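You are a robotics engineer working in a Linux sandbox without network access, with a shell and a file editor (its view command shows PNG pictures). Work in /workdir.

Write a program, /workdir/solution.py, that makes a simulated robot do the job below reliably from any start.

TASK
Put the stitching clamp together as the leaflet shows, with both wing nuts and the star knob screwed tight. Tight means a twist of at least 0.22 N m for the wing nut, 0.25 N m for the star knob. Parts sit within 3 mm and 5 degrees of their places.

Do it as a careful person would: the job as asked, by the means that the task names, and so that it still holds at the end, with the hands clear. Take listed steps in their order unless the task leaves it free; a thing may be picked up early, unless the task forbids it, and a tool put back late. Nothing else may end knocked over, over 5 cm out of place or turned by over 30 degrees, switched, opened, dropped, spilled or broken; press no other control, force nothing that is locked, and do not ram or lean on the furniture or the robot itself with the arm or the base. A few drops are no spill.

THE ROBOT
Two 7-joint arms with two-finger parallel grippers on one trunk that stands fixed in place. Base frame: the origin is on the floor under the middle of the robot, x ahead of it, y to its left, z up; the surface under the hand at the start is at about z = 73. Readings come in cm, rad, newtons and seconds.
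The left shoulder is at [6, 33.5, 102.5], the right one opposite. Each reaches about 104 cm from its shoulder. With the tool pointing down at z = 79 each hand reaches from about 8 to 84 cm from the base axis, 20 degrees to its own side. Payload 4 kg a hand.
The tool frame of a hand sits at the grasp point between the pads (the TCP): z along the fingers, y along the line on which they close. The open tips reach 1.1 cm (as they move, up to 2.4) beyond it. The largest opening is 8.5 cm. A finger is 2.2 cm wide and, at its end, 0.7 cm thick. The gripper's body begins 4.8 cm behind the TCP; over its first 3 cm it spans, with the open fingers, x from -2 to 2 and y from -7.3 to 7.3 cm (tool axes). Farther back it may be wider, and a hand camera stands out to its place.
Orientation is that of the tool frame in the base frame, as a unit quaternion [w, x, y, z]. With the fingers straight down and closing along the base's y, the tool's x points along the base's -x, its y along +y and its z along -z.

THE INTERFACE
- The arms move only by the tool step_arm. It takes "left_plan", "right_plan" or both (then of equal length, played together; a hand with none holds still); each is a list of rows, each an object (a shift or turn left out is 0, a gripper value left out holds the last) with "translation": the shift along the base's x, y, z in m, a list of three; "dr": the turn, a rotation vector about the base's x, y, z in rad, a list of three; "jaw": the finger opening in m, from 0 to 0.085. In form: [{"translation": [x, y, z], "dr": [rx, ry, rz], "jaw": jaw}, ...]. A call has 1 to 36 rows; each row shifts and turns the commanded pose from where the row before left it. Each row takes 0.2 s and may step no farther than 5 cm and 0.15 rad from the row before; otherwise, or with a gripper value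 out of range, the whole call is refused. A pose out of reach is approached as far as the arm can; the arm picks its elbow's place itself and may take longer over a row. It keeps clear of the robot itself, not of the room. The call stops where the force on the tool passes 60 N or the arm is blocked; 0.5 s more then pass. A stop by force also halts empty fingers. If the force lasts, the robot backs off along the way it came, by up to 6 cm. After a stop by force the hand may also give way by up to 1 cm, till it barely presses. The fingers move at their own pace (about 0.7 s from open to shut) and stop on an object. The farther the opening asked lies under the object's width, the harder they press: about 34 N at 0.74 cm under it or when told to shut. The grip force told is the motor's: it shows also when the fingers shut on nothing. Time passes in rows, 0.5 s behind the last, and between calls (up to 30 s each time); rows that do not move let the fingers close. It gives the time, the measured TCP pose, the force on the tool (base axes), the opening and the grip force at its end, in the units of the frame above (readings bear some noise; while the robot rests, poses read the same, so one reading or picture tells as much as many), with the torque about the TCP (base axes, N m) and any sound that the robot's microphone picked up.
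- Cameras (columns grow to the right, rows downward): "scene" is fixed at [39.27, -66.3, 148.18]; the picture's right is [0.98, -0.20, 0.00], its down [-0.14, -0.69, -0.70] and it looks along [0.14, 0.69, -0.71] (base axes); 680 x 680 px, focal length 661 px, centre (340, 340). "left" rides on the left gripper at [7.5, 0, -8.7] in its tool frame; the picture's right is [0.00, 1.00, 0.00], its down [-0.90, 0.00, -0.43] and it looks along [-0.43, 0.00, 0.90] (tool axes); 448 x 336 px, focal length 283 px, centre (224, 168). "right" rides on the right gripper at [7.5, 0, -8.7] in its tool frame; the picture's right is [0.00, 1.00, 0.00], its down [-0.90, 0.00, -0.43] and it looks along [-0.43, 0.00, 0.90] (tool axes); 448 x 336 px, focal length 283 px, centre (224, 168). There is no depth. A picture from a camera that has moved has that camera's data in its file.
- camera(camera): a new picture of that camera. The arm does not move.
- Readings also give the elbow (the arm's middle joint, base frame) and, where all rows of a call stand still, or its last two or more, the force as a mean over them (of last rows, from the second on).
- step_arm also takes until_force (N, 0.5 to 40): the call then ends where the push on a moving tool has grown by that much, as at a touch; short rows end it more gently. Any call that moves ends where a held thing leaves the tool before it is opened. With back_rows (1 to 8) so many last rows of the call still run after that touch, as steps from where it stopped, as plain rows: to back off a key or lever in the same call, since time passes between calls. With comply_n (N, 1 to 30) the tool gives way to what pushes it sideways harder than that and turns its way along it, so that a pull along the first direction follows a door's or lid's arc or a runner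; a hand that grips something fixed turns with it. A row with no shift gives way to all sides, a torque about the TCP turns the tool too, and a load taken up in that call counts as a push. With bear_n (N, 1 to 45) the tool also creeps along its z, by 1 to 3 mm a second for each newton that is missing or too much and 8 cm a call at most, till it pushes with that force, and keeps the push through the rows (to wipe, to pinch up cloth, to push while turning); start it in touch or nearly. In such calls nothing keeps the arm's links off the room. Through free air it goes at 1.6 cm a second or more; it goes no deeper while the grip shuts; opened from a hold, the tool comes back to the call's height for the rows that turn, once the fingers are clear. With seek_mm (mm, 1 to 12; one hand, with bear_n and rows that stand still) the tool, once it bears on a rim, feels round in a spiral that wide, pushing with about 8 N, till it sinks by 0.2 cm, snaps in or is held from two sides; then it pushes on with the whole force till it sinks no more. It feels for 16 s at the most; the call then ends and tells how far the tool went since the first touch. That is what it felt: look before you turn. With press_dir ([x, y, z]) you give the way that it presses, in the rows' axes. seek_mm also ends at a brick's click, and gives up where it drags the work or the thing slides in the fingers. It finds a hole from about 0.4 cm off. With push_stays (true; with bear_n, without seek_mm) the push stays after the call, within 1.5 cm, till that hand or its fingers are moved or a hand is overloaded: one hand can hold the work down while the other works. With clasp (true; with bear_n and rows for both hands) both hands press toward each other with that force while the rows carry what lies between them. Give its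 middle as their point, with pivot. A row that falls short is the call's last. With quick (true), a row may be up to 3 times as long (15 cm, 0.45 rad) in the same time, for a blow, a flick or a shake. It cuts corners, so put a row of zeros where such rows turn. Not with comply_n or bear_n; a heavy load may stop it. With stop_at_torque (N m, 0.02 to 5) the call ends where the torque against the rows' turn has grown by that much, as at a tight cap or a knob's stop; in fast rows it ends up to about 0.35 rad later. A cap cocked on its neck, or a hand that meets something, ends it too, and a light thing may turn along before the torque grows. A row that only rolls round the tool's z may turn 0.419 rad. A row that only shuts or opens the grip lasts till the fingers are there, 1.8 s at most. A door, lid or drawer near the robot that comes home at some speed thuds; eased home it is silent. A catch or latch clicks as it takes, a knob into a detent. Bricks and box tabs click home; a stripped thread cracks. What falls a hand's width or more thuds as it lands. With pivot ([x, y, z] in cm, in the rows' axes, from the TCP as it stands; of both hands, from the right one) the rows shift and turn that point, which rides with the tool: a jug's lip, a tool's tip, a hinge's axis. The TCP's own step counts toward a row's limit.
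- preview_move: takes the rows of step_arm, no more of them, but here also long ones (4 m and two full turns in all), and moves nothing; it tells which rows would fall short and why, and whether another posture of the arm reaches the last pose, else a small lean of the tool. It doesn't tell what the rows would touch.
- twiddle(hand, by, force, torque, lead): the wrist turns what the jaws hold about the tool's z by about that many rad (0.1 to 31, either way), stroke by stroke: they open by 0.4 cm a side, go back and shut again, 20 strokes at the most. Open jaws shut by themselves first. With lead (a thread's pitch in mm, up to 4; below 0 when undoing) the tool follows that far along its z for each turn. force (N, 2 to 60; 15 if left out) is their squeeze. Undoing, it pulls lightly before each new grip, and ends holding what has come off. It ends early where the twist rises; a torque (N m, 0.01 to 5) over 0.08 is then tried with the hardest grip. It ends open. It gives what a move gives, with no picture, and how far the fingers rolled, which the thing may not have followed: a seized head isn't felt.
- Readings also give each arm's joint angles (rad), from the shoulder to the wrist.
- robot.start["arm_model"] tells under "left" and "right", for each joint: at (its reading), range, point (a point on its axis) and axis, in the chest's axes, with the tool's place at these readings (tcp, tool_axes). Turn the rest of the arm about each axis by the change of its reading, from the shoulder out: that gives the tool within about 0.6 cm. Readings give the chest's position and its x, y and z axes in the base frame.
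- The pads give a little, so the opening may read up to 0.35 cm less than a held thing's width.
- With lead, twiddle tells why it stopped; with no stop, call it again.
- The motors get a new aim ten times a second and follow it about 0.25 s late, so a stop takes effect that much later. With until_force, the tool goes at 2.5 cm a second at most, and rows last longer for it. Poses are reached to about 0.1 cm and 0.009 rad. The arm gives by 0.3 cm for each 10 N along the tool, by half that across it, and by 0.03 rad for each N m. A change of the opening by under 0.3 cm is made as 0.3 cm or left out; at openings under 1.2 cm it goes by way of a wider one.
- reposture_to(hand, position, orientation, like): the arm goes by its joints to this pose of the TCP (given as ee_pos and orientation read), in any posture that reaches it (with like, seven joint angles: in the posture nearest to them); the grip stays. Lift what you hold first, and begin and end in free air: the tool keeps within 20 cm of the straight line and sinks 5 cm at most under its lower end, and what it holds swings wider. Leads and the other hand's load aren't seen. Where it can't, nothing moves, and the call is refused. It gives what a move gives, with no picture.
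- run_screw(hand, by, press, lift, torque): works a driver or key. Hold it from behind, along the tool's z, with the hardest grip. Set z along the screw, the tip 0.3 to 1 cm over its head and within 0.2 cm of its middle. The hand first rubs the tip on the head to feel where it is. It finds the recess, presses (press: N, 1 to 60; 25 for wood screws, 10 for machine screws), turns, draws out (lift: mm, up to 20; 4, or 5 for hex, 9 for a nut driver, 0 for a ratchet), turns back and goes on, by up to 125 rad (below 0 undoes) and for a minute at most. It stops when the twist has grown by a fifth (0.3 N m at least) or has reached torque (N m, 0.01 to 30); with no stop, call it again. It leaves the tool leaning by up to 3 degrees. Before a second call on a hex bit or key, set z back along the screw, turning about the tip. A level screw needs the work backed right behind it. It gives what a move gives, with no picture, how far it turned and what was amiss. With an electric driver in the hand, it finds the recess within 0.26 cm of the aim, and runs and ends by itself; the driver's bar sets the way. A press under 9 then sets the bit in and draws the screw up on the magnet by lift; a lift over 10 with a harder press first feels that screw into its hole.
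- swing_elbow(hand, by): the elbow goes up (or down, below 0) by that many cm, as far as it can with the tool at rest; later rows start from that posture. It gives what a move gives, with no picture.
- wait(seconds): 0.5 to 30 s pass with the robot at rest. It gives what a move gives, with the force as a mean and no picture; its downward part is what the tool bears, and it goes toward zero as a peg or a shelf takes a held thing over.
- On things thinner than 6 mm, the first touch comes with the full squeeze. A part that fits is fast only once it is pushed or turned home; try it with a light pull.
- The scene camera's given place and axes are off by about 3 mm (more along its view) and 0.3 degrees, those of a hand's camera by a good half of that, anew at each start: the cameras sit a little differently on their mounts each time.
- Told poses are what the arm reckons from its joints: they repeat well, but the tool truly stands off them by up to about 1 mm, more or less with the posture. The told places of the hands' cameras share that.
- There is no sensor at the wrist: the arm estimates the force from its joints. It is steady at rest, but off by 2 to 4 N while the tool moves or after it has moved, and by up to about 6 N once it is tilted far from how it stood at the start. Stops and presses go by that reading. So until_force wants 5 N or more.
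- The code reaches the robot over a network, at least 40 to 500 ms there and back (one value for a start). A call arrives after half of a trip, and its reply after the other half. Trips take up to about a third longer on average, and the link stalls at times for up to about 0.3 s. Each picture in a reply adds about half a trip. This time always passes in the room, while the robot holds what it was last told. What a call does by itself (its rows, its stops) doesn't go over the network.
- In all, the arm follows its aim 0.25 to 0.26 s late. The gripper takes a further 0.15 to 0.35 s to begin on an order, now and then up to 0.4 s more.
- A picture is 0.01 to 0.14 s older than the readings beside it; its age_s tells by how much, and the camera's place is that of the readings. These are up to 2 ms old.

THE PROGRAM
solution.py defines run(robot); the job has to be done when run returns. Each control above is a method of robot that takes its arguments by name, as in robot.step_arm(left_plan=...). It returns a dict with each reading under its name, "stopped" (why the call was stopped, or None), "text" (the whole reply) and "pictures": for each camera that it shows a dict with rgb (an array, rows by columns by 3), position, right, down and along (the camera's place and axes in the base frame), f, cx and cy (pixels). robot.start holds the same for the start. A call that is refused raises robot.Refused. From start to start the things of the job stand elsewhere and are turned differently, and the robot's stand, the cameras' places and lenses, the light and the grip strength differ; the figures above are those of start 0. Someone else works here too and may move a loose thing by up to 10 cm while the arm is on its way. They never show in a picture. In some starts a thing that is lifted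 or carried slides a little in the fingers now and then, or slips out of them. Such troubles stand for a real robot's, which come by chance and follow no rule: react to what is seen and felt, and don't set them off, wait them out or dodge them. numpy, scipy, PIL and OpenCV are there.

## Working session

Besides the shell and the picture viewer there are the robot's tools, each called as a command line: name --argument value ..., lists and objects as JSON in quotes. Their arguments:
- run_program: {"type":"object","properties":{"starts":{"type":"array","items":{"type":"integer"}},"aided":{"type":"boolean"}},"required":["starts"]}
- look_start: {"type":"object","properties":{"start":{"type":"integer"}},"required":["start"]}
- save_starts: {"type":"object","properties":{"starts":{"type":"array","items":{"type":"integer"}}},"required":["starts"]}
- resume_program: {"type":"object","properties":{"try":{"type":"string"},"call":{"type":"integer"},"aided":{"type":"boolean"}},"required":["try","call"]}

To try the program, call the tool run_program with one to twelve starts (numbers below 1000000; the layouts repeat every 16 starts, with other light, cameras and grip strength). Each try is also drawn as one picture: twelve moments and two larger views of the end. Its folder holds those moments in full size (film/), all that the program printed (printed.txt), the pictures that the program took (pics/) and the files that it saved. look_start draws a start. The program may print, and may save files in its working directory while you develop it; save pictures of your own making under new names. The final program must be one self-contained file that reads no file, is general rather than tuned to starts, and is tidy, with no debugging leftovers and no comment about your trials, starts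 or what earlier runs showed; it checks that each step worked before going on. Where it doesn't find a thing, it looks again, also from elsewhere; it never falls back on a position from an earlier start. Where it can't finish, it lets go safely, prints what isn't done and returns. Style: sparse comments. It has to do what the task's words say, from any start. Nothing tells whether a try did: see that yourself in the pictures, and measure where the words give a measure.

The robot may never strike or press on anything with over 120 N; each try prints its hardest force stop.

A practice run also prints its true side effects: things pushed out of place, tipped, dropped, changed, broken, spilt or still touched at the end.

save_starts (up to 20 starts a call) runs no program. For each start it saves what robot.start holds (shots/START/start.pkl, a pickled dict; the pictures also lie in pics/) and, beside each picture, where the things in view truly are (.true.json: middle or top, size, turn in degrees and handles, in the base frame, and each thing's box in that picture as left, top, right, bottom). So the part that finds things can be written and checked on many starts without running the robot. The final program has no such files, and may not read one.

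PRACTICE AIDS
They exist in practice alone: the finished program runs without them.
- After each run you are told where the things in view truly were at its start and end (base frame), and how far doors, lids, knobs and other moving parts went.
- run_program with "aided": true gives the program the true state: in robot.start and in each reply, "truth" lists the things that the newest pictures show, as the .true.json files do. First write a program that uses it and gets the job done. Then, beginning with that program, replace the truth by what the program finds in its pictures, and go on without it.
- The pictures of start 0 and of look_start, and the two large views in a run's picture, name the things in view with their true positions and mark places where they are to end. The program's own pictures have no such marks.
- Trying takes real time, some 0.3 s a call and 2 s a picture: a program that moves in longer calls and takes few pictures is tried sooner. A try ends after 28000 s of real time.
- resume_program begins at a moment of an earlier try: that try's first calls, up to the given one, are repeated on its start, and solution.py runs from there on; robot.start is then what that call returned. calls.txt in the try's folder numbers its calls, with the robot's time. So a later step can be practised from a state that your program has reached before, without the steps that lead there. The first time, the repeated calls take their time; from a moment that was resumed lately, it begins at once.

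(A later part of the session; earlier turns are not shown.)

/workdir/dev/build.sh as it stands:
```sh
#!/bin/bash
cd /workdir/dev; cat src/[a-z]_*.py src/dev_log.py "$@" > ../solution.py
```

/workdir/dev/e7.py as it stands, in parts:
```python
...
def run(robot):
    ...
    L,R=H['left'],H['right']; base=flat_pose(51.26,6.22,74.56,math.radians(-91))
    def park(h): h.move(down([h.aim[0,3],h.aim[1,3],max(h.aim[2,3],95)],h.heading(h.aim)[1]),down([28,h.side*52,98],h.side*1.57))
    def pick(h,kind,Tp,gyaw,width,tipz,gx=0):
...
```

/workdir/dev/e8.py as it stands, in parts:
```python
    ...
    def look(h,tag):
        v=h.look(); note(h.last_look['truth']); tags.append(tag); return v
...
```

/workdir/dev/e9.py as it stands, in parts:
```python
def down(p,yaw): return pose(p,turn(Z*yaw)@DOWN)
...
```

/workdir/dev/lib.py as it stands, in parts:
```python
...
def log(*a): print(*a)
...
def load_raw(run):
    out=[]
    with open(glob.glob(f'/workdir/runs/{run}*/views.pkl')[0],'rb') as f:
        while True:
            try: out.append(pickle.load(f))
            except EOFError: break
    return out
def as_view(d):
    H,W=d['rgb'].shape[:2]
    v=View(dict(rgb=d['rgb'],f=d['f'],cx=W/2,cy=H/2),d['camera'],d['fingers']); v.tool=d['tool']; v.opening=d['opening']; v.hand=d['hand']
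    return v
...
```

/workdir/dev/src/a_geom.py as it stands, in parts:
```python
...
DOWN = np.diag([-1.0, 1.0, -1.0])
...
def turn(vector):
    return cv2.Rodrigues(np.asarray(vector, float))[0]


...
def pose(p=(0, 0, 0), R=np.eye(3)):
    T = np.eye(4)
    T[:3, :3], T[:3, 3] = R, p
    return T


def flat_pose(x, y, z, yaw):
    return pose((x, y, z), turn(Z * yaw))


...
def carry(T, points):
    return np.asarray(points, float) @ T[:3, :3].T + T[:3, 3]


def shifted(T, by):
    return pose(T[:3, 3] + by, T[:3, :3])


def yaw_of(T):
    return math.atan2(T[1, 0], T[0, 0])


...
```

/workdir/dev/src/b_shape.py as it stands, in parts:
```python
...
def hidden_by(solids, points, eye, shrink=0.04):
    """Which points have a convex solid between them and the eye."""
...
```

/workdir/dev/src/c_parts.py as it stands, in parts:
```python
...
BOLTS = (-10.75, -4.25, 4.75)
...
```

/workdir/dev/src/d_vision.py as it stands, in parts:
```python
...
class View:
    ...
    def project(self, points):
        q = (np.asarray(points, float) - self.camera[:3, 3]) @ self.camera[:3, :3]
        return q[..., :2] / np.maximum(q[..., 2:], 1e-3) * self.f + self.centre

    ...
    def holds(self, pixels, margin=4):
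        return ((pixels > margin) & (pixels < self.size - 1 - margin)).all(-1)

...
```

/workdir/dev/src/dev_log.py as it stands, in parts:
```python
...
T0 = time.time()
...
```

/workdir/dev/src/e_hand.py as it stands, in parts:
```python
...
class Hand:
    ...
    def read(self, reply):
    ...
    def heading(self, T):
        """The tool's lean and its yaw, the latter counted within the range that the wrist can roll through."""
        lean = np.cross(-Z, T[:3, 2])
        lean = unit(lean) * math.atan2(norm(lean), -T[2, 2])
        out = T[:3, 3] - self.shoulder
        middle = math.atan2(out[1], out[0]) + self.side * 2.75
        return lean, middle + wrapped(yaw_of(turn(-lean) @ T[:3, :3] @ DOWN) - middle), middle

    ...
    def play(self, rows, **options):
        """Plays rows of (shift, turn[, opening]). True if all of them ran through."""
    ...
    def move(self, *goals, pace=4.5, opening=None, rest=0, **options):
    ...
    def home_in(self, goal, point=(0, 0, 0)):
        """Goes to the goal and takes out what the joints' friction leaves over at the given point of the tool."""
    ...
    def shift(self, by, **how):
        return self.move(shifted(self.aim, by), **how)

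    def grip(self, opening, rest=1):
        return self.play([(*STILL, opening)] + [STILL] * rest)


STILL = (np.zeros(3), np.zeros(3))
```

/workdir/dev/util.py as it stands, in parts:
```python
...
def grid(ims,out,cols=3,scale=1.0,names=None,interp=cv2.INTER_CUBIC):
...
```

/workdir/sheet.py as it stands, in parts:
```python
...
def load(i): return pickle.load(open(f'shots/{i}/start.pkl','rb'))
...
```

View /workdir/v/a.png

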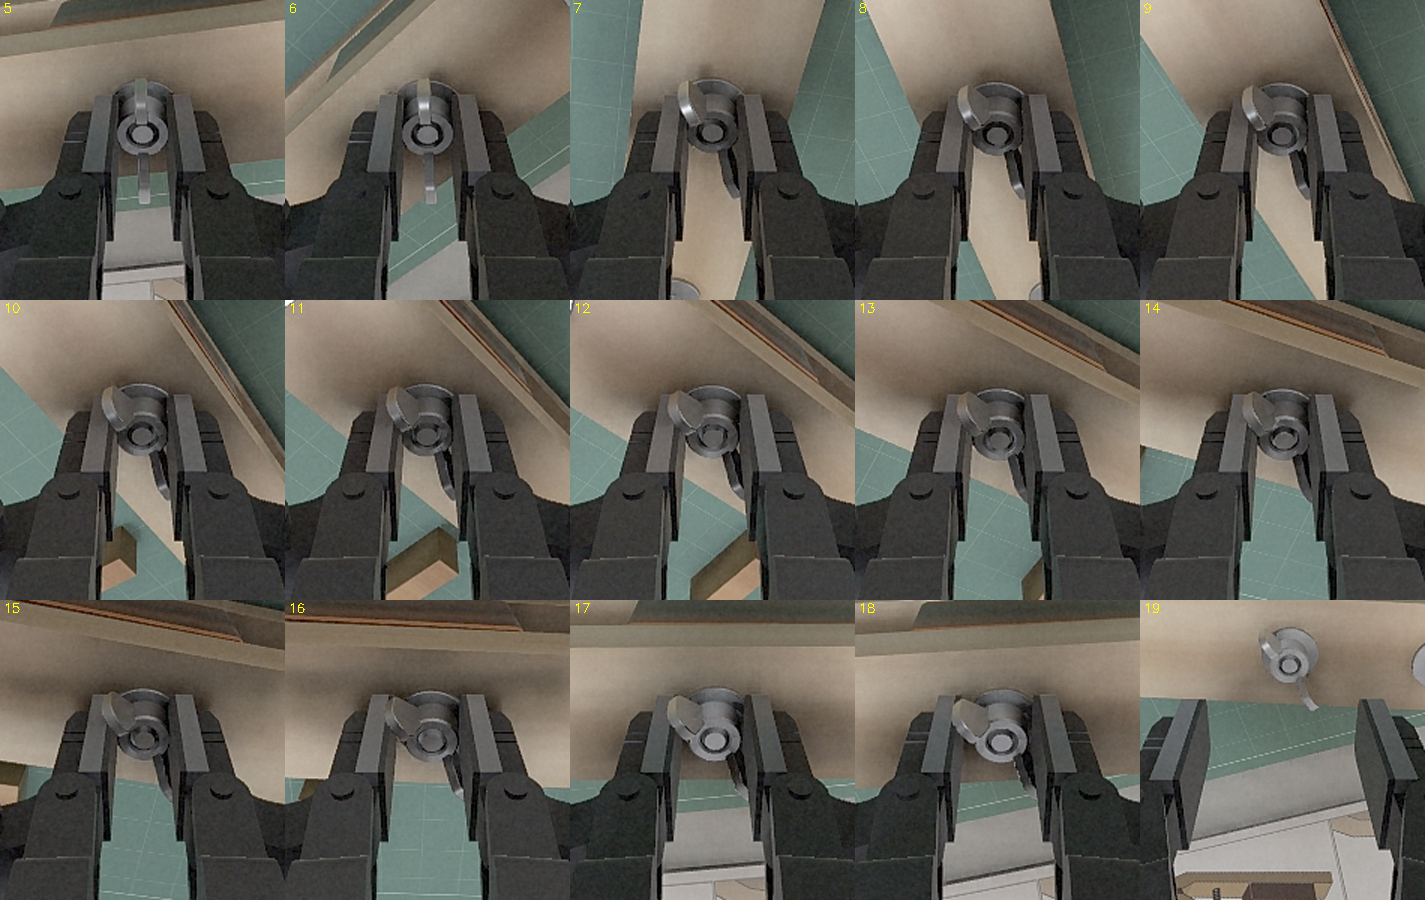

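```bash
cd /workdir/dev; python - <<'EOF'
s=open('e7.py').read()
head=s[:s.index("    def park(h)")]
open('e9.py','w').write(head+'''
    base=flat_pose(51.2,6.2,74.56,math.radians(-91.4))
    def tr():
        h.look(); log('TRUTH',[(t['name'][:6],t['centre'],t['yaw']) for t in h.last_look['truth'] if t['name'] in('wing nut','bolted clamp jaw','star knob') and t['centre'][2]>77])
    def roll(a,dz=0,step=.41):
        n=math.ceil(abs(a)/step); return [(Z*dz/n,Z*a/n)]*n
    def tail(): log('   TEXT',h.reply['text'][h.reply['text'].find('chest axes')+70:][:300])
    R.grip(4.6,0); R.shift(Z*6)
    Rt=turn(base[:3,1]*0.7*1)@turn(Z*yaw_of(base))@DOWN
    log(Rt)
    hold=pose(carry(base,[13.5,0,6.6]),Rt)
    R.move(pose([*hold[:2,3],90],R.aim[:3,:3]),opening=7); R.move(shifted(hold,Z*6)); R.look(); R.move(hold,pace=1,until_force=10); R.grip(4.8)
    h=L; at=carry(base,[BOLTS[1],0,7.14+2.4+.6]); g=down(at,math.pi)
    h.move(shifted(g,Z*8),opening=4.6); tr(); h.home_in(shifted(g,Z*3)); h.move(shifted(g,Z*.15),pace=1,until_force=10); h.grip(0); tr()
    for k in range(3):
        if k: h.play([(*STILL,4.6)]+roll(math.pi)+[(*STILL,0)])
        ok=h.play(roll(-math.pi,-.05),stop_at_torque=.55)
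        log('stroke',k,h.stopped,h.torque,h.heading(h.tool)[1])
    done=False
    for j in range(2):
        h.play([(*STILL,4.6)]+roll(math.pi)+[(*STILL,0)])
        for k in range(24):
            h.play(roll(-math.pi/24)+[STILL]); log('step',j,k,h.torque,h.force,round(math.degrees(h.heading(h.tool)[1]),1),round(h.heading(h.tool)[1]-h.heading(h.aim)[1],4),h.opening,h.stopped); tail()
            if k%3==0 or h.torque[2]>.3: tr()
            if abs(h.torque[2])>1.5 or h.opening>2.7 or h.stopped: done=True; break
        if done: break
    h.grip(4.6,2); log(h.torque); h.shift(Z*6); tr()
    log('real',time.time()-T0)
''')
EOF
./build.sh e9.py; python - <<'EOF'
import sys; sys.path.insert(0,'/workdir/dev')
from lib import *
base=flat_pose(51.2,6.2,74.56,math.radians(-91.4))
print(turn(base[:3,1]*0.7*1)@turn(Z*yaw_of(base))@DOWN)
EOF
```

```text
[[ 0.019  1.     0.016]
 [ 0.765 -0.024  0.644]
 [ 0.644 -0.    -0.765]]
```

```bash
cd /workdir/dev; sed -i 's/shifted(g,Z\*.15)/shifted(g,Z*.02)/' e9.py; ./build.sh e9.py
```

```text
(no output)
```

resume_program --try "runs/008_start4" --call 227 --aided true

```text
start 4: the program ran to its end; ended at 408 s after 92 calls; force stops 0; side effects: clamp top is still touched; picture: runs/013_start4/film.png
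truly, at the start (base frame, cm): bolted clamp jaw middle [51.4, 6.3, 78.6], turned -91.0 degrees; spacer block middle [59.9, 34.2, 76.0], turned -76.0 degrees; leather shim middle [47.3, 33.1, 75.5], turned -91.0 degrees; jaw pad middle [38.3, 33.3, 75.5], turned -91.0 degrees; clamp spring middle [33.4, -22.8, 76.2], turned -3.0 degrees; drilled clamp jaw middle [40.4, 6.8, 77.0], turned -91.0 degrees; clamp washer middle [37.5, -15.2, 75.4], turned -91.0 degrees; clamp washer middle [37.4, -20.7, 75.4], turned -91.0 degrees; wing nut middle [43.1, -25.5, 75.5], turned -18.0 degrees; wing nut middle [32.3, -8.3, 75.5], turned -146.0 degrees; star knob middle [59.3, -5.7, 75.7], turned 109.0 degrees; stitching clamp leaflet middle [77.9, -1.8, 86.3], turned -91.0 degrees; stitching clamp work board middle [47.3, 5.6, 74.9], turned -91.0 degrees
truly, at the end (base frame, cm): bolted clamp jaw middle [51.2, 3.6, 78.6], turned -92.0 degrees; spacer block middle [51.5, 11.0, 77.8], turned -92.0 degrees; leather shim middle [51.5, 11.0, 79.5], turned -92.0 degrees; jaw pad middle [50.7, -11.4, 77.7], turned -2.0 degrees; drilled clamp jaw middle [51.3, 1.8, 79.7], turned -92.0 degrees; clamp washer middle [51.6, 14.3, 81.6], turned -91.0 degrees; clamp washer middle [51.4, 7.8, 81.6], turned -92.0 degrees; clamp washer middle [51.1, -1.2, 81.6], turned -92.0 degrees; wing nut middle [51.4, 7.8, 82.6], turned 174.0 degrees; wing nut middle [32.3, -8.3, 75.5], turned -146.0 degrees; star knob middle [59.3, -5.7, 75.7], turned 109.0 degrees; stitching clamp work board middle [47.4, 5.6, 74.9], turned -91.0 degrees; stitching clamp leaflet middle [77.9, -1.8, 86.3], turned -91.0 degrees
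```

```bash
cd /workdir; cut -c1-170 runs/013_start4/log.txt | head -30 | grep -v view; cut -c1-200 runs/013_start4/log.txt | grep -E "^step|TRUTH|real|TEXT.*[a-z]" | tail -n +3 | sed "s/TRUTH.*'bolted', //"
```

```text
    312.5 r n1 [51.24 10.41 84.27] e[0. 0. 0.] q7 -0.99 w4.57 0.0 F[0.6 1.  0.6] Tz-0.12   
    313.4 r n2 [51.23 10.49 90.38] e[-0.01  0.08  0.11] q7 -0.96 w4.57 0.1 F[ 0.9  0.5 -0.6] Tz-0.16   
[[ 0.019  1.     0.016]
 [ 0.765 -0.024  0.644]
 [ 0.644 -0.    -0.765]]
    315.5 r n4 [50.95 -7.17 90.04] e[0.08 0.13 0.04] q7 -0.80 w7.09 0.1 F[ 1.2 -1.5  1.9] Tz-0.14   
    318.2 r n9 [50.92 -7.12 87.21] e[0.05 0.18 0.05] q7 0.42 w7.06 0.2 F[ 3.2 -0.3  1.3] Tz0.07   
    322.0 r n7 [50.92 -7.29 81.22] e[0.05 0.01 0.06] q7 0.42 w7.09 0.1 F[ 3.4 -2.4  1. ] Tz0.2 {'until_force': 10}  
    323.4 r n2 [50.91 -7.29 81.22] e[0.04 0.01 0.06] q7 0.42 w5.0 2.8 F[ 3.2 -2.5  1. ] Tz0.21   
    327.4 l n12 [51.21 10.54 92.8 ] e[-0.09  0.09  0.1 ] q7 -0.16 w4.64 0.1 F[ 0.3  0.5 -0.6] Tz0.04   
TRUTH [('bolted', [51.2, 6.2, 78.6], -91.0), ('wing n', [51.3, 10.4, 82.9], -179.0)]
    329.4 l n3 [51.3  10.44 87.78] e[-0.   -0.01  0.08] q7 -0.13 w4.64 0.1 F[1.2 0.5 1. ] Tz0.14   
    331.1 l n3 [51.27 10.44 84.69] e[-0.03 -0.01 -0.03] q7 -0.10 w4.64 0.0 F[ 0.6 -0.5  0.7] Tz0.01 {'until_force': 10}  
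    332.7 l n2 [51.27 10.43 84.73] e[-0.03 -0.02  0.01] q7 -0.10 w1.51 19.8 F[ 0.2 -0.9  1.1] Tz0.01   
TRUTH [('bolted', [51.2, 6.2, 78.6], -91.0), ('wing n', [51.3, 10.4, 82.9], -179.0)]
    335.8 l n8 [51.29 10.45 84.68] e[-0.01  0.    0.01] q7 1.97 w1.51 19.7 F[-0.2  0.5 -0.4] Tz0.02 {'stop_at_torque': 0.55}  
stroke 0 None [0.15 0.08 0.02] -0.005999982000097326
    340.4 l n10 [51.28 10.42 84.69] e[-0.02 -0.03  0.02] q7 0.27 w1.51 20.1 F[ 0.4 -0.2  0.6] Tz-0.02   
    343.1 l n8 [51.31 10.51 84.6 ] e[ 0.01  0.06 -0.02] q7 1.97 w1.51 20.2 F[-0.4  2.2  0.1] Tz-0.06 {'stop_at_torque': 0.55}  
stroke 1 None [-0.02  0.16 -0.06] -0.003999994666679552
    347.9 l n10 [51.32 10.47 84.64] e[0.02 0.02 0.02] q7 0.27 w1.51 20.0 F[0.3 0.8 0.6] Tz-0.01   
    350.6 l n8 [51.28 10.52 84.56] e[-0.02  0.07 -0.01] q7 1.96 w1.51 19.6 F[-1.6  1.5  0. ] Tz0.03 {'stop_at_torque': 0.55}  
stroke 2 None [-0.02  0.01  0.03] 0.0
    355.2 l n10 [51.28 10.45 84.51] e[-0.02  0.   -0.06] q7 0.27 w1.51 19.8 F[1.5 1.5 0.8] Tz0.16   
    356.2 l n2 [51.27 10.44 84.5 ] e[-0.03 -0.01 -0.07] q7 0.38 w1.51 19.6 F[-0.2  0.5  0. ] Tz0.07   
step 0 0 [-0.02 -0.04  0.07] [-0.2  0.5  0. ] 172.4 -0.0012 1.51 None
   TEXT 
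step 0 0 [-0.02 -0.04  0.07] [-0.2  0.5  0. ] 172.4 -0.0012 1.51 None
[51.1, 6.2, 78.6], -91.0), ('wing n', [51.1, 10.5, 82.7], -5.0)]
step 0 1 [-0.05  0.02  0.14] [ 0.8  0.4 -0.6] 165.2 0.0032 1.51 None
step 0 2 [0.03 0.01 0.01] [ 0.7 -0.6  0.3] 157.7 0.0042 1.51 None
step 0 3 [ 0.02 -0.15  0.15] [0.3 0.2 0. ] 150.0 -0.0003 1.51 None
[51.1, 6.2, 78.6], -91.0), ('wing n', [51.2, 10.5, 82.7], -28.0)]
step 0 4 [-0.1   0.02  0.05] [0.4 0.4 0.7] 142.7 0.0028 1.55 None
step 0 5 [0.08 0.03 0.18] [-0.6 -2.5  0.1] 135.1 0.0014 1.55 None
step 0 6 [-0.19 -0.17  0.05] [-1.7 -0.7  0.4] 127.6 0.0024 1.58 None
[51.1, 6.2, 78.6], -91.0), ('wing n', [51.2, 10.5, 82.7], -39.0)]
step 0 7 [-0.03  0.12 -0.04] [-0.5 -2.3 -0.6] 120.0 -0.0 1.58 None
step 0 8 [-0.11  0.06  0.17] [-0.6 -0.8  0.5] 112.6 0.0015 1.55 None
step 0 9 [ 0.04 -0.2   0.12] [-2.3 -2.5  0.6] 105.0 -0.0008 1.58 None
[51.1, 6.2, 78.6], -91.0), ('wing n', [51.2, 10.5, 82.7], -47.0)]
step 0 10 [-0.03 -0.25  0.11] [-0.6 -0.1  1.1] 97.7 0.0036 1.58 None
step 0 11 [-0.02  0.06  0.18] [ 0.  -1.   0.2] 90.4 0.0071 1.58 None
step 0 12 [-0.11 -0.01  0.16] [0.5 0.4 0.4] 82.9 0.0077 1.58 None
[51.1, 6.2, 78.6], -91.0), ('wing n', [51.2, 10.5, 82.7], -68.0)]
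step 0 13 [-0.02 -0.16  0.28] [-0.1 -0.1 -0.4] 75.5 0.008 1.58 None
step 0 14 [ 0.07 -0.03  0.34] [ 0.2 -0.3 -0.7] 67.7 0.0029 1.58 None
[51.1, 6.2, 78.6], -92.0), ('wing n', [51.2, 10.5, 82.7], -83.0)]
step 0 15 [-0.05 -0.06  0.32] [0.5 0.1 1.9] 60.3 0.0045 1.58 None
[51.1, 6.2, 78.6], -92.0), ('wing n', [51.2, 10.5, 82.7], -90.0)]
step 0 16 [-0.09 -0.27  0.19] [-0.1  0.7  0.1] 52.8 0.0056 1.58 None
step 0 17 [-0.12  0.03  0.33] [ 3.2 -0.7 -0.8] 45.5 0.0094 1.58 None
[51.2, 6.2, 78.6], -92.0), ('wing n', [51.3, 10.5, 82.7], -105.0)]
step 0 18 [-0.13 -0.02  0.44] [ 2.1 -0.1 -1. ] 38.1 0.0099 1.58 None
[51.2, 6.3, 78.6], -92.0), ('wing n', [51.3, 10.5, 82.7], -112.0)]
step 0 19 [-0.03 -0.01  0.41] [ 1.9  0.  -1. ] 30.5 0.0086 1.58 None
[51.2, 6.2, 78.6], -92.0), ('wing n', [51.4, 10.5, 82.7], -119.0)]
step 0 20 [0.01 0.05 0.4 ] [ 3.  -0.4 -0.1] 23.3 0.0143 1.66 None
[51.2, 6.2, 78.6], -92.0), ('wing n', [51.4, 10.5, 82.7], -126.0)]
step 0 21 [ 0.05 -0.2   0.5 ] [ 2.9  0.9 -1. ] 15.9 0.0152 1.66 None
[51.2, 6.2, 78.6], -92.0), ('wing n', [51.3, 10.5, 82.7], -133.0)]
step 0 22 [ 0.13 -0.05  0.36] [ 3.6 -0.3  0.7] 8.4 0.0153 1.66 None
[51.2, 6.2, 78.6], -92.0), ('wing n', [51.3, 10.5, 82.7], -141.0)]
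step 0 23 [-0.03  0.    0.58] [4.3 0.7 0.1] 0.7 0.012 1.69 None
[51.2, 6.2, 78.6], -92.0), ('wing n', [51.3, 10.5, 82.7], -148.0)]
step 1 0 [-0.1   0.25  0.46] [2.  0.7 3.3] 173.3 0.0148 1.73 None
[51.2, 6.3, 78.6], -92.0), ('wing n', [51.4, 10.5, 82.7], -155.0)]
step 1 1 [ 0.09 -0.08  0.74] [ 0.9 -0.6  2.7] 165.7 0.0131 1.73 None
[51.3, 6.3, 78.6], -92.0), ('wing n', [51.4, 10.5, 82.7], -162.0)]
step 1 2 [-0.01 -0.05  0.74] [0.9 0.3 3.7] 158.6 0.0187 1.76 None
[51.3, 6.3, 78.6], -92.0), ('wing n', [51.4, 10.5, 82.7], -169.0)]
step 1 3 [-0.07  0.13  0.68] [2.  1.4 2.9] 151.4 0.0244 1.76 None
[51.3, 6.3, 78.6], -92.0), ('wing n', [51.4, 10.5, 82.7], -176.0)]
step 1 4 [-0.02 -0.16  0.7 ] [1.3 0.9 2.2] 143.6 0.0199 1.76 None
[51.3, 6.3, 78.6], -92.0), ('wing n', [51.4, 10.5, 82.6], 177.0)]
step 1 5 [ 0.08 -0.13  0.82] [1.8 0.3 2.4] 136.3 0.0229 2.02 None
[51.3, 6.2, 78.6], -93.0), ('wing n', [51.5, 10.5, 82.6], 173.0)]
step 1 6 [-0.01 -0.36  0.33] [0.6 3.2 1.8] 128.0 0.0096 2.2 None
[51.5, 6.2, 78.6], -94.0), ('wing n', [51.8, 10.4, 82.6], 172.0)]
step 1 7 [ 0.07 -0.11  0.33] [2.5 5.1 1.4] 121.0 0.0178 2.38 None
[51.6, 6.1, 78.6], -94.0), ('wing n', [51.9, 10.4, 82.7], 172.0)]
step 1 8 [ 0.03 -0.14  0.37] [0.9 7.1 2.8] 113.3 0.0 2.48 None
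[51.6, 6.1, 78.6], -94.0), ('wing n', [51.9, 10.3, 82.7], 172.0)]
step 1 9 [ 0.25 -0.06  0.31] [1.  5.4 2.5] 105.5 -0.004 2.56 None
[51.7, 5.8, 78.6], -94.0), ('wing n', [52.0, 10.1, 82.7], 172.0)]
step 1 10 [ 0.04 -0.2   0.36] [2.1 5.9 1.6] 98.2 -0.0012 2.59 None
[51.7, 5.7, 78.6], -94.0), ('wing n', [51.9, 9.9, 82.6], 172.0)]
step 1 11 [ 0.01 -0.08  0.26] [1.4 7.5 2.9] 90.4 -0.0061 2.63 None
step 1 12 [-0.01  0.03  0.1 ] [2.3 5.3 2.5] 82.8 -0.0083 1.44 None
[51.0, 5.2, 78.6], -91.0), ('wing n', [51.1, 9.4, 82.6], 175.0)]
step 1 13 [ 0.15  0.01 -0.05] [2.8 4.5 0.2] 74.9 -0.0152 0.0 None
step 1 14 [-0.06 -0.05  0.05] [3.6 3.8 0.4] 67.4 -0.0147 0.0 None
step 1 15 [0.02 0.01 0.05] [ 4.2  3.5 -0.2] 59.8 -0.0159 0.0 None
[50.6, 4.7, 78.6], -89.0), ('wing n', [50.5, 8.9, 82.6], 177.0)]
step 1 16 [-0.02  0.04  0.06] [3.6 3.3 1.9] 52.5 -0.0138 0.0 None
step 1 17 [-0.05  0.01 -0.05] [2.3 2.  0.4] 44.9 0.0 0.0 stopped in row 2 (left hand): the held thing left the tool; the commanded pose is now the measured one
   TEXT d in row 2 (left hand): the held thing left the tool; the commanded pose is now the measured one
[51.2, 3.6, 78.6], -92.0), ('wing n', [51.4, 7.8, 82.6], 174.0)]
real 644.5199565887451
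```

```bash
cd /workdir/dev; cat >> lib.py <<'EOF'
TRUE={'bolted clamp jaw':'bolted jaw','drilled clamp jaw':'drilled jaw','jaw pad':'jaw pad','spacer block':'spacer','leather shim':'shim','clamp spring':'spring','clamp washer':'washer','wing nut':'wing nut','star knob':'star knob','stitching clamp work board':'board','stitching clamp leaflet':'leaflet'}
def survey_set(n):
    folder=glob.glob(f'/workdir/runs/0[01][09]_start{n}')[0]
    meta=pickle.load(open(folder+'/meta.pkl','rb'))
    V=[as_view(d) for d in load_raw(folder.split('/')[-1]+'/../'+folder.split('/')[-1][:-0 or None])] if False else []
    with open(folder+'/views.pkl','rb') as f:
        while True:
            try: V.append(as_view(pickle.load(f)))
            except EOFError: break
    things={}
    for t in meta['things']: things.setdefault(TRUE[t['name']],[]).append(t)
    return V,meta['tags'],things,meta
EOF
cat > /tmp/s.py <<'EOF'
import sys; sys.path.insert(0,'/workdir/dev')
from lib import *
V,tags,things,meta=survey_set(22)
grid([v.rgb for v in V[:8]],'/workdir/v/a.png',cols=4,scale=1,names=[str(t) for t in tags])
EOF
python /tmp/s.py
```

```text
(no output)
```

View /workdir/v/a.png

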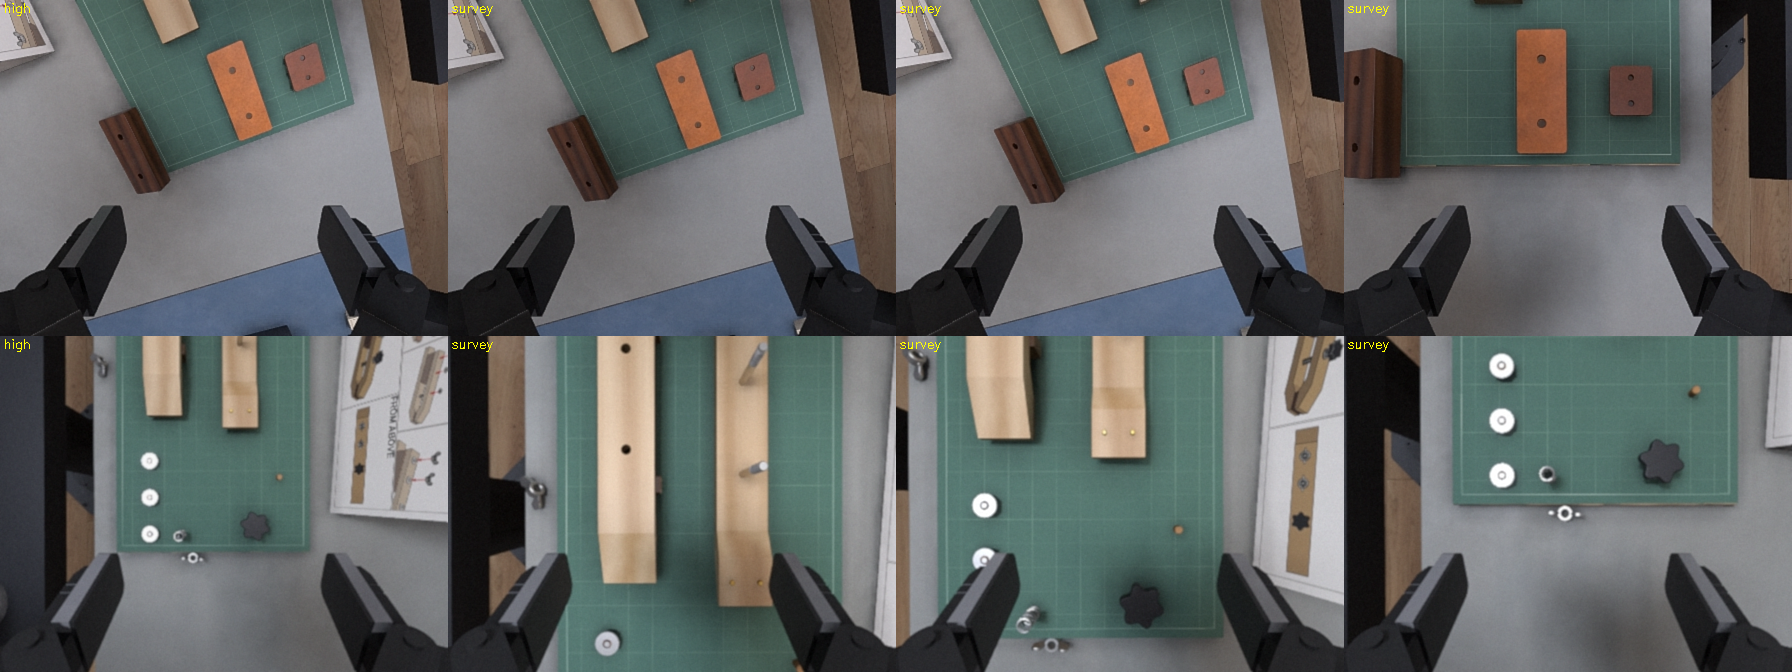

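```bash
cd /workdir; head -20 runs/009_start22/log.txt | cut -c1-200; for f in runs/009*/log.txt runs/010*/log.txt; do echo $f $(grep -E "^    [0-9]" $f | sed 's/.*e\[//; s/\].*//' | awk '{d=sqrt($1*$1+$2*$2+$3*$3); if(d>0.5) printf "%d:%.1f ", NR, d}'); done
```

```text
    4.2 r n14 [ 28.05 -51.94  97.96] e[ 0.05  0.06 -0.04] q7 2.33 w8.53 0.0 F[ 0.9 -1.2 -2.5] Tz0.06   
    6.2 l n9 [ 44.15  37.62 105.74] e[ 0.15 16.59 -1.18] q7 -3.06 w8.53 0.1 F[-0.4 -0.3 -0.2] Tz-0.01   
    view 0
    7.4 l n7 [ 43.78  36.98 105.12] e[ 4.28 17.35 12.2 ] q7 -3.06 w8.53 0.0 F[ 0.4  0.4 -0.3] Tz-0.05   
    view 1
    8.8 l n6 [ 43.66  37.02 104.55] e[-2.84  3.39 11.63] q7 -3.06 w8.53 0.1 F[-0.4 -0.3 -0.8] Tz0.05   
    view 2
    11.1 l n6 [39.38 47.68 92.83] e[-0.12  0.05 -0.09] q7 -3.03 w8.53 0.1 F[-0.1 -1.  -1.2] Tz-0.16   
    view 3
    13.7 l n7 [27.88 52.04 97.96] e[-0.12  0.04 -0.04] q7 -2.74 w8.53 0.1 F[ 0.8 -0.6  0.3] Tz-0.22   
    16.9 r n9 [ 44.02 -21.07 106.97] e[ 0.02 -0.04  0.05] q7 1.83 w8.53 0.1 F[-0.7  1.2  0.1] Tz-0.23   
    view 4
    19.3 r n7 [39.48 -0.48 92.97] e[-0.02 -0.05  0.05] q7 1.63 w8.53 0.1 F[ 0.6 -0.1 -0.5] Tz-0.13   
    view 5
    21.4 r n5 [ 46.52 -14.51  92.93] e[ 0.02 -0.08  0.01] q7 1.98 w8.53 0.0 F[ 1.3 -1.4  2. ] Tz0.03   
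    view 6
    23.6 r n5 [ 39.48 -28.52  92.97] e[-0.02 -0.09  0.05] q7 2.32 w8.53 0.1 F[ 0.1  1.6 -0.8] Tz-0.11   
    view 7
    27.4 r n10 [ 28.1  -52.03  98.02] e[ 0.1  -0.03  0.02] q7 2.33 w8.53 0.1 F[ 0.7 -1.1  0.1] Tz0.07   
    29.4 l n10 [42.86 44.89 92.18] e[-11.24   5.39   6.18] q7 -3.06 w8.53 0.1 F[-0.8 -0.2 -0.5] Tz-0.09   
runs/009_start16/log.txt
runs/009_start17/log.txt
runs/009_start18/log.txt
runs/009_start19/log.txt
runs/009_start20/log.txt
runs/009_start21/log.txt
runs/009_start22/log.txt 2:16.6 3:21.6 4:12.4 12:13.9 13:19.4 14:33.7 15:29.5 16:21.2
runs/009_start23/log.txt
runs/009_start24/log.txt 15:8.8
runs/009_start25/log.txt
runs/009_start26/log.txt
runs/009_start27/log.txt 17:4.9
runs/010_start28/log.txt
runs/010_start29/log.txt 2:10.6 3:18.8 4:16.0 5:21.4 12:15.4 13:21.1 14:16.4
runs/010_start30/log.txt
runs/010_start31/log.txt
```

```bash
cd /workdir; cat > /tmp/s.py <<'EOF'
import sys; sys.path.insert(0,'/workdir/dev')
from lib import *
for n in range(16,32):
    V,tags,things,meta=survey_set(n); s=meta['start']
    print(n,*[f"{h[0]} {np.array(s[h+'_ee_pos']).round(0)} {np.array(s[h+'_joint angles']).round(2)}" for h in('left','right')])
print(s['arm_model']['left'])
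EOF
python /tmp/s.py; sed -n 12,22p runs/009_start24/log.txt | cut -c1-150;  grep -E "^    [0-9]" runs/009_start24/log.txt | sed -n 13,17p; grep -E "^    [0-9]" runs/009_start27/log.txt | sed -n 15,19p
```

```text
16 l [ 51.  20. 101.] [-0.26  0.56 -0.91  1.46  0.44  1.34  2.47] r [ 44. -12. 110.] [ 0.17  0.35 -0.5   1.31  0.16  1.52  2.49]
17 l [ 42.  19. 110.] [-0.02  0.21 -0.5   1.47  0.1   1.48  2.66] r [ 49. -24. 103.] [-0.47  0.54 -1.1   1.49  0.48  1.41  2.49]
18 l [ 45.  11. 105.] [ 0.12  0.39 -0.58  1.44  0.21  1.38  2.44] r [ 49. -23. 104.] [-0.44  0.57 -1.16  1.44  0.52  1.47  2.44]
19 l [ 49.  23. 105.] [-0.05  0.36 -0.4   1.43  0.14  1.38  2.78] r [ 43. -17. 110.] [-0.16  0.3  -0.8   1.42  0.22  1.5   2.51]
20 l [ 50.  21. 106.] [-0.22  0.46 -0.78  1.36  0.32  1.45  2.6 ] r [ 49. -23. 106.] [-0.38  0.5  -1.01  1.4   0.42  1.47  2.53]
21 l [ 53.  14. 101.] [-0.02  0.6  -0.74  1.29  0.39  1.4   2.44] r [ 42. -19. 110.] [-0.32  0.26 -0.9   1.47  0.21  1.5   2.57]
22 l [ 44.  40. 106.] [ 0.68  0.31  1.15  1.63 -0.28  1.39 -2.63] r [ 38.  -3. 108.] [0.76 0.3  0.   1.4  0.   1.44 2.38]
23 l [ 51.  18. 103.] [-0.13  0.51 -0.74  1.35  0.34  1.4   2.54] r [ 42. -19. 108.] [-0.41  0.32 -1.05  1.52  0.27  1.46  2.49]
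24 l [ 42.  18. 106.] [-0.3   0.33 -0.95  1.55  0.27  1.4   2.47] r [ 47. -28. 109.] [-0.69  0.52 -1.34  1.43  0.51  1.58  2.52]
25 l [46.  5. 99.] [ 0.43  0.48 -0.29  1.43  0.14  1.25  2.42] r [ 45. -51. 105.] [ 0.05  0.34  0.69  1.5  -0.22  1.38 -2.5 ]
26 l [ 42.  19. 111.] [-0.09  0.23 -0.61  1.44  0.13  1.51  2.63] r [ 51. -19. 104.] [-0.15  0.49 -0.74  1.37  0.33  1.4   2.56]
27 l [ 38.   1. 100.] [ 0.73  0.37 -0.08  1.54  0.03  1.23  2.33] r [ 42. -34. 108.] [ 2.06 -0.66  1.34  1.63  0.65  1.66  2.43]
28 l [ 45.   7. 107.] [ 0.38  0.4  -0.3   1.28  0.12  1.48  2.47] r [ 45. -30. 105.] [-0.79  0.64 -1.51  1.58  0.64  1.53  2.41]
29 l [ 44.  32. 107.] [ 0.84  0.24  1.03  1.6  -0.21  1.42 -2.93] r [ 45.  -9. 109.] [ 0.35  0.38 -0.32  1.27  0.12  1.52  2.49]
30 l [ 42.  18. 108.] [-0.02  0.24 -0.52  1.53  0.12  1.41  2.63] r [ 52. -16. 101.] [-0.04  0.55 -0.68  1.35  0.34  1.36  2.51]
31 l [ 51.  19. 102.] [-0.1   0.48 -0.62  1.42  0.28  1.33  2.61] r [ 44. -14. 108.] [-0.03  0.34 -0.7   1.43  0.21  1.45  2.48]
{'at': [-0.09983, 0.47525, -0.61994, 1.42454, 0.27768, 1.32942, 2.6077], 'range': [[-3.05433, 3.05433], [-2.19911, 2.19911], [-3.05433, 3.05433], [0.03491, 2.53073], [-3.05433, 3.05433], [-2.04204, 2.04204], [-3.05433, 3.05433]], 'point': [[6.0, 33.0, -12.84], [5.95, 33.53, 0.0], [15.46, 35.13, 18.71], [24.76, 35.54, 37.58], [41.91, 24.7, 32.77], [50.76, 19.45, 30.24], [50.76, 19.44, 13.5]], 'axis': [[0.0, 0.0, -1.0], [-0.0997, 0.995, 0.0], [0.4553, 0.0456, 0.8892], [0.4329, 0.8614, -0.2659], [0.8361, -0.4939, -0.2389], [0.5087, 0.861, 0.0003], [0.0003, 0.0002, -1.0]], 'slides': [False, False, False, False, False, False, False], 'tcp': [50.76, 19.44, -0.71], 'tool_axes': [[-1.0, -0.0002, -0.0003], [-0.0002, 1.0, 0.0002], [0.0003, 0.0002, -1.0]]}
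    view 4
    18.0 r n6 [ 33.18 -11.59  92.98] e[-0.02 -0.06  0.06] q7 1.50 w8.53 0.1 F[ 1.5  0.1 -1.1] Tz-0.05   
    view 5
    19.6 r n5 [ 40.2  -25.57  92.89] e[ 0.   -0.04 -0.03] q7 1.80 w8.53 0.1 F[ 1.2 -0.3 -0.3] Tz0.15   
    view 6
    21.3 r n5 [ 33.16 -39.58  92.99] e[-0.04 -0.05  0.07] q7 2.22 w8.53 0.0 F[ 2.7  2.5 -0.4] Tz0.21   
    view 7
    24.3 r n8 [ 28.06 -51.99  98.09] e[0.06 0.01 0.09] q7 2.26 w8.53 0.0 F[-0.1  0.5  1.1] Tz-0.02   
    27.4 l n9 [42.31 32.07 86.  ] e[0.01 0.07 0.  ] q7 1.67 w8.53 0.1 F[ 1.4 -2.2  1. ] Tz0.04   
    view 8
    28.8 l n4 [53.32 32.02 85.94] e[ 0.02  0.02 -0.06] q7 1.68 w8.53 0.1 F[ 0.4 -1.1  0.5] Tz0.06   
    28.8 l n4 [53.32 32.02 85.94] e[ 0.02  0.02 -0.06] q7 1.68 w8.53 0.1 F[ 0.4 -1.1  0.5] Tz0.06   
    31.6 l n10 [27.99 52.03 98.04] e[-0.01  0.03  0.04] q7 2.31 w8.53 0.0 F[ 1.2 -0.9 -0.9] Tz0.05   
    35.7 r n11 [ 19.76 -30.11  90.55] e[ 2.86 -6.91  4.55] q7 2.33 w8.53 0.0 F[ 1.8 -0.1  0.8] Tz0.05   
    37.2 r n4 [ 27.82 -23.24  85.95] e[-0.08 -0.04 -0.05] q7 2.31 w8.53 0.1 F[-0.5  1.3 -1.5] Tz0.07   
    39.4 r n7 [ 43.84 -20.9   86.06] e[-0.06 -0.1   0.06] q7 2.20 w8.53 0.1 F[2.  0.9 0.1] Tz-0.02   
    39.2 r n10 [ 41.04 -30.39  86.01] e[-0.06  0.01  0.01] q7 0.89 w8.51 0.0 F[1.7 0.5 0. ] Tz0.03   
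    41.0 r n4 [ 52.07 -30.4   85.97] e[-0.03  0.   -0.03] q7 0.97 w8.51 0.0 F[ 2.3 -0.6 -0.9] Tz-0.11   
    44.7 r n11 [ 24.96 -34.37  88.11] e[4.36 0.63 2.11] q7 1.05 w8.51 0.1 F[ 1.6 -0.3  0.1] Tz-0.05   
    46.4 r n3 [ 31.57 -35.01  85.9 ] e[-0.03 -0.01 -0.1 ] q7 0.86 w8.51 0.1 F[ 0.8 -0.4  1.2] Tz0.06   
    49.4 r n10 [ 50.58 -11.66  85.96] e[-0.02  0.04 -0.04] q7 0.54 w8.51 0.1 F[ 2.1 -0.5 -1. ] Tz-0.14   
```

```bash
cd /workdir; cat > /tmp/s.py <<'EOF'
import sys; sys.path.insert(0,'/workdir/dev')
from lib import *
ims=[];names=[]
for n in range(16,32):
    V,tags,things,meta=survey_set(n)
    for k in('wing nut','star knob','spring'):
        for t in things[k]:
            if t['tilt']>3 or (k=='spring' and n%4==0) or (k=='wing nut' and t['centre'][2]<75 and n<27):
                for v,g in zip(V,tags):
                    if g[1:]==tuple(t['centre'][:2]):
                        u=v.project(t['centre']).astype(int); im=cv2.getRectSubPix(v.rgb,(90,90),(float(u[0]),float(u[1])))
                        ims.append(im); names.append(f"{n} {k[-4:]} t{t['tilt']}")
grid(ims,'/workdir/v/a.png',cols=8,scale=2.4,names=names)
EOF
python /tmp/s.py
```

```text
(no output)
```

View /workdir/v/a.png

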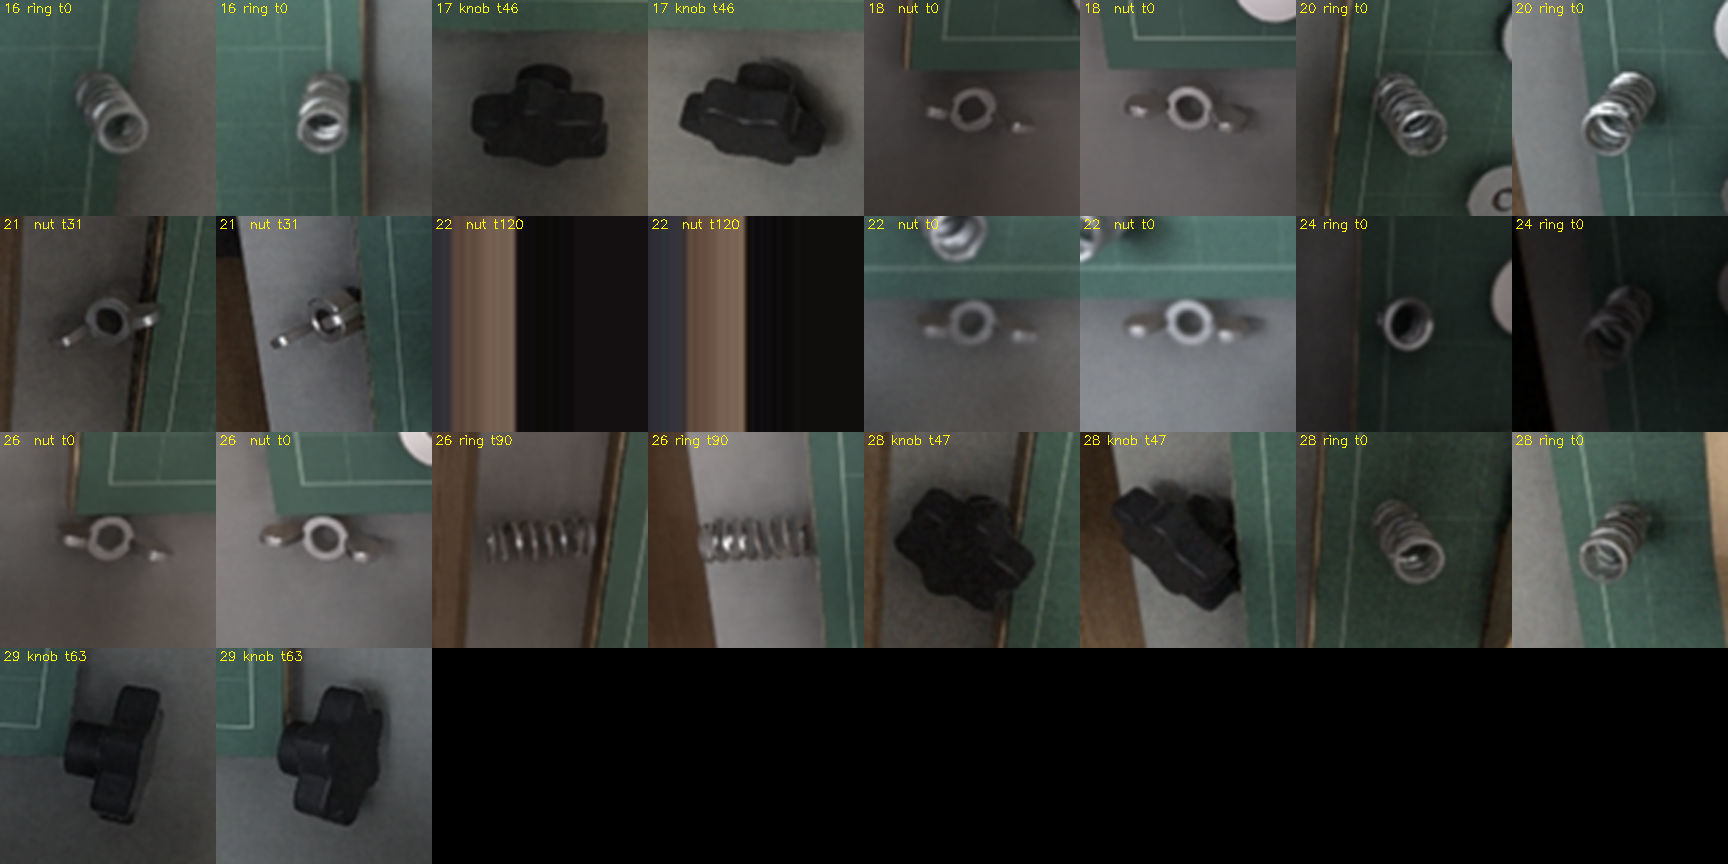

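```bash
cd /workdir; cat > /tmp/s.py <<'EOF'
import sys; sys.path.insert(0,'/workdir/dev')
from lib import *
def sample(v,pts):
    u=v.project(pts); ok=v.holds(u)&~hidden_by(v.fingers,pts,v.camera[:3,3])
    if ok.sum()<3: return None
    u=u[ok].round().astype(int); return np.median(v.rgb[u[:,1],u[:,0]],0)
S={}; ims=[]
for n in range(16,32):
    V,tags,things,meta=survey_set(n)
    b=things['board'][0]; B=flat_pose(*b['centre'][:2],74.5,math.radians(b['yaw']))
    for v in V[:8]:
        g=np.array([(x,y,0) for x in range(-33,34,3) for y in range(-13,14,2)],float)
        green=sample(v,carry(B,g))
        if green is None: continue
        S.setdefault('green',[]).append(np.log(green+1))
        g=np.array([(x,y,-1.5) for x in (-40,-38,38,40) for y in range(-13,14,2)],float)
        c=sample(v,carry(B,g))
        if c is not None: S.setdefault('table',[]).append(np.log(c+1)-np.log(green+1))
        for k,z in(('bolted jaw',76.3),('drilled jaw',78.6),('spacer',77.4),('shim',75.7),('jaw pad',75.7),('star knob',76.9),('washer',75.5)):
            t=things[k][0]; T=flat_pose(*t['centre'][:2],z,math.radians(t['yaw']))
            g=np.array([(x,y,0) for x in np.linspace(-.3,.3,5)*t['size'][0] for y in np.linspace(-.3,.3,5)*t['size'][1]])
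            c=sample(v,carry(T,g))
            if c is not None and t['tilt']<25: S.setdefault(k,[]).append(np.log(c+1)-np.log(green+1))
    acc=[]
    gx,gy=np.meshgrid(np.arange(-50,50,.25),np.arange(30,-28,-.25)); pts=carry(B,np.stack([gx,gy,gx*0-1.5],-1).reshape(-1,3))
    for v in V[:8]:
        u=v.project(pts); ok=v.holds(u)&~hidden_by(v.fingers,pts,v.camera[:3,3]); u=u.reshape(*gx.shape,2).astype('f4')
        im=cv2.remap(v.rgb,u,None,cv2.INTER_LINEAR).astype('f4'); im[~ok.reshape(gx.shape)]=np.nan; acc.append(im)
    ims.append(np.nan_to_num(np.nanmean(acc,0)).astype('u1'))
for k,a in S.items():
    a=np.array(a); f=np.stack([a[:,0]-a[:,1],a[:,1]-a[:,2],a[:,1]],1)
    print(k,len(a),'RG GB G', *[np.percentile(f[:,i],[0,5,50,95,100]).round(2) for i in range(3)])
grid(ims,'/workdir/v/a.png',cols=4,names=range(16,32))
EOF
python /tmp/s.py 2>&1 | grep -v -i warn
```

```text
  ims.append(np.nan_to_num(np.nanmean(acc,0)).astype('u1'))
green 128 RG GB G [-0.34 -0.32 -0.28 -0.22 -0.15] [0.03 0.05 0.1  0.16 0.2 ] [3.76 4.33 4.58 4.83 4.88]
table 77 RG GB G [0.23 0.24 0.28 0.31 0.35] [-0.18 -0.14 -0.1  -0.07 -0.06] [-0.23 -0.05  0.16  0.34  0.36]
bolted jaw 94 RG GB G [0.38 0.41 0.47 0.51 0.58] [0.05 0.09 0.15 0.2  0.22] [0.23 0.26 0.34 0.44 0.46]
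drilled jaw 90 RG GB G [0.34 0.39 0.43 0.46 0.48] [0.03 0.05 0.08 0.11 0.12] [0.44 0.45 0.52 0.59 0.61]
shim 50 RG GB G [0.69 0.73 0.76 0.81 0.83] [0.22 0.25 0.32 0.41 0.43] [-0.27 -0.19  0.03  0.14  0.17]
jaw pad 42 RG GB G [0.6  0.61 0.66 0.73 0.75] [-0.06 -0.03  0.05  0.14  0.2 ] [-0.59 -0.5  -0.17 -0.07 -0.07]
spacer 49 RG GB G [0.46 0.54 0.62 0.7  0.72] [-0.04  0.01  0.05  0.1   0.13] [-1.16 -1.13 -0.67 -0.42 -0.13]
washer 63 RG GB G [0.24 0.25 0.29 0.32 0.33] [-0.16 -0.15 -0.11 -0.06 -0.04] [0.38 0.44 0.85 1.04 1.08]
star knob 36 RG GB G [0.25 0.26 0.31 0.37 0.4 ] [-0.2  -0.17 -0.14 -0.12 -0.12] [-1.45 -1.18 -0.69 -0.31 -0.23]
```

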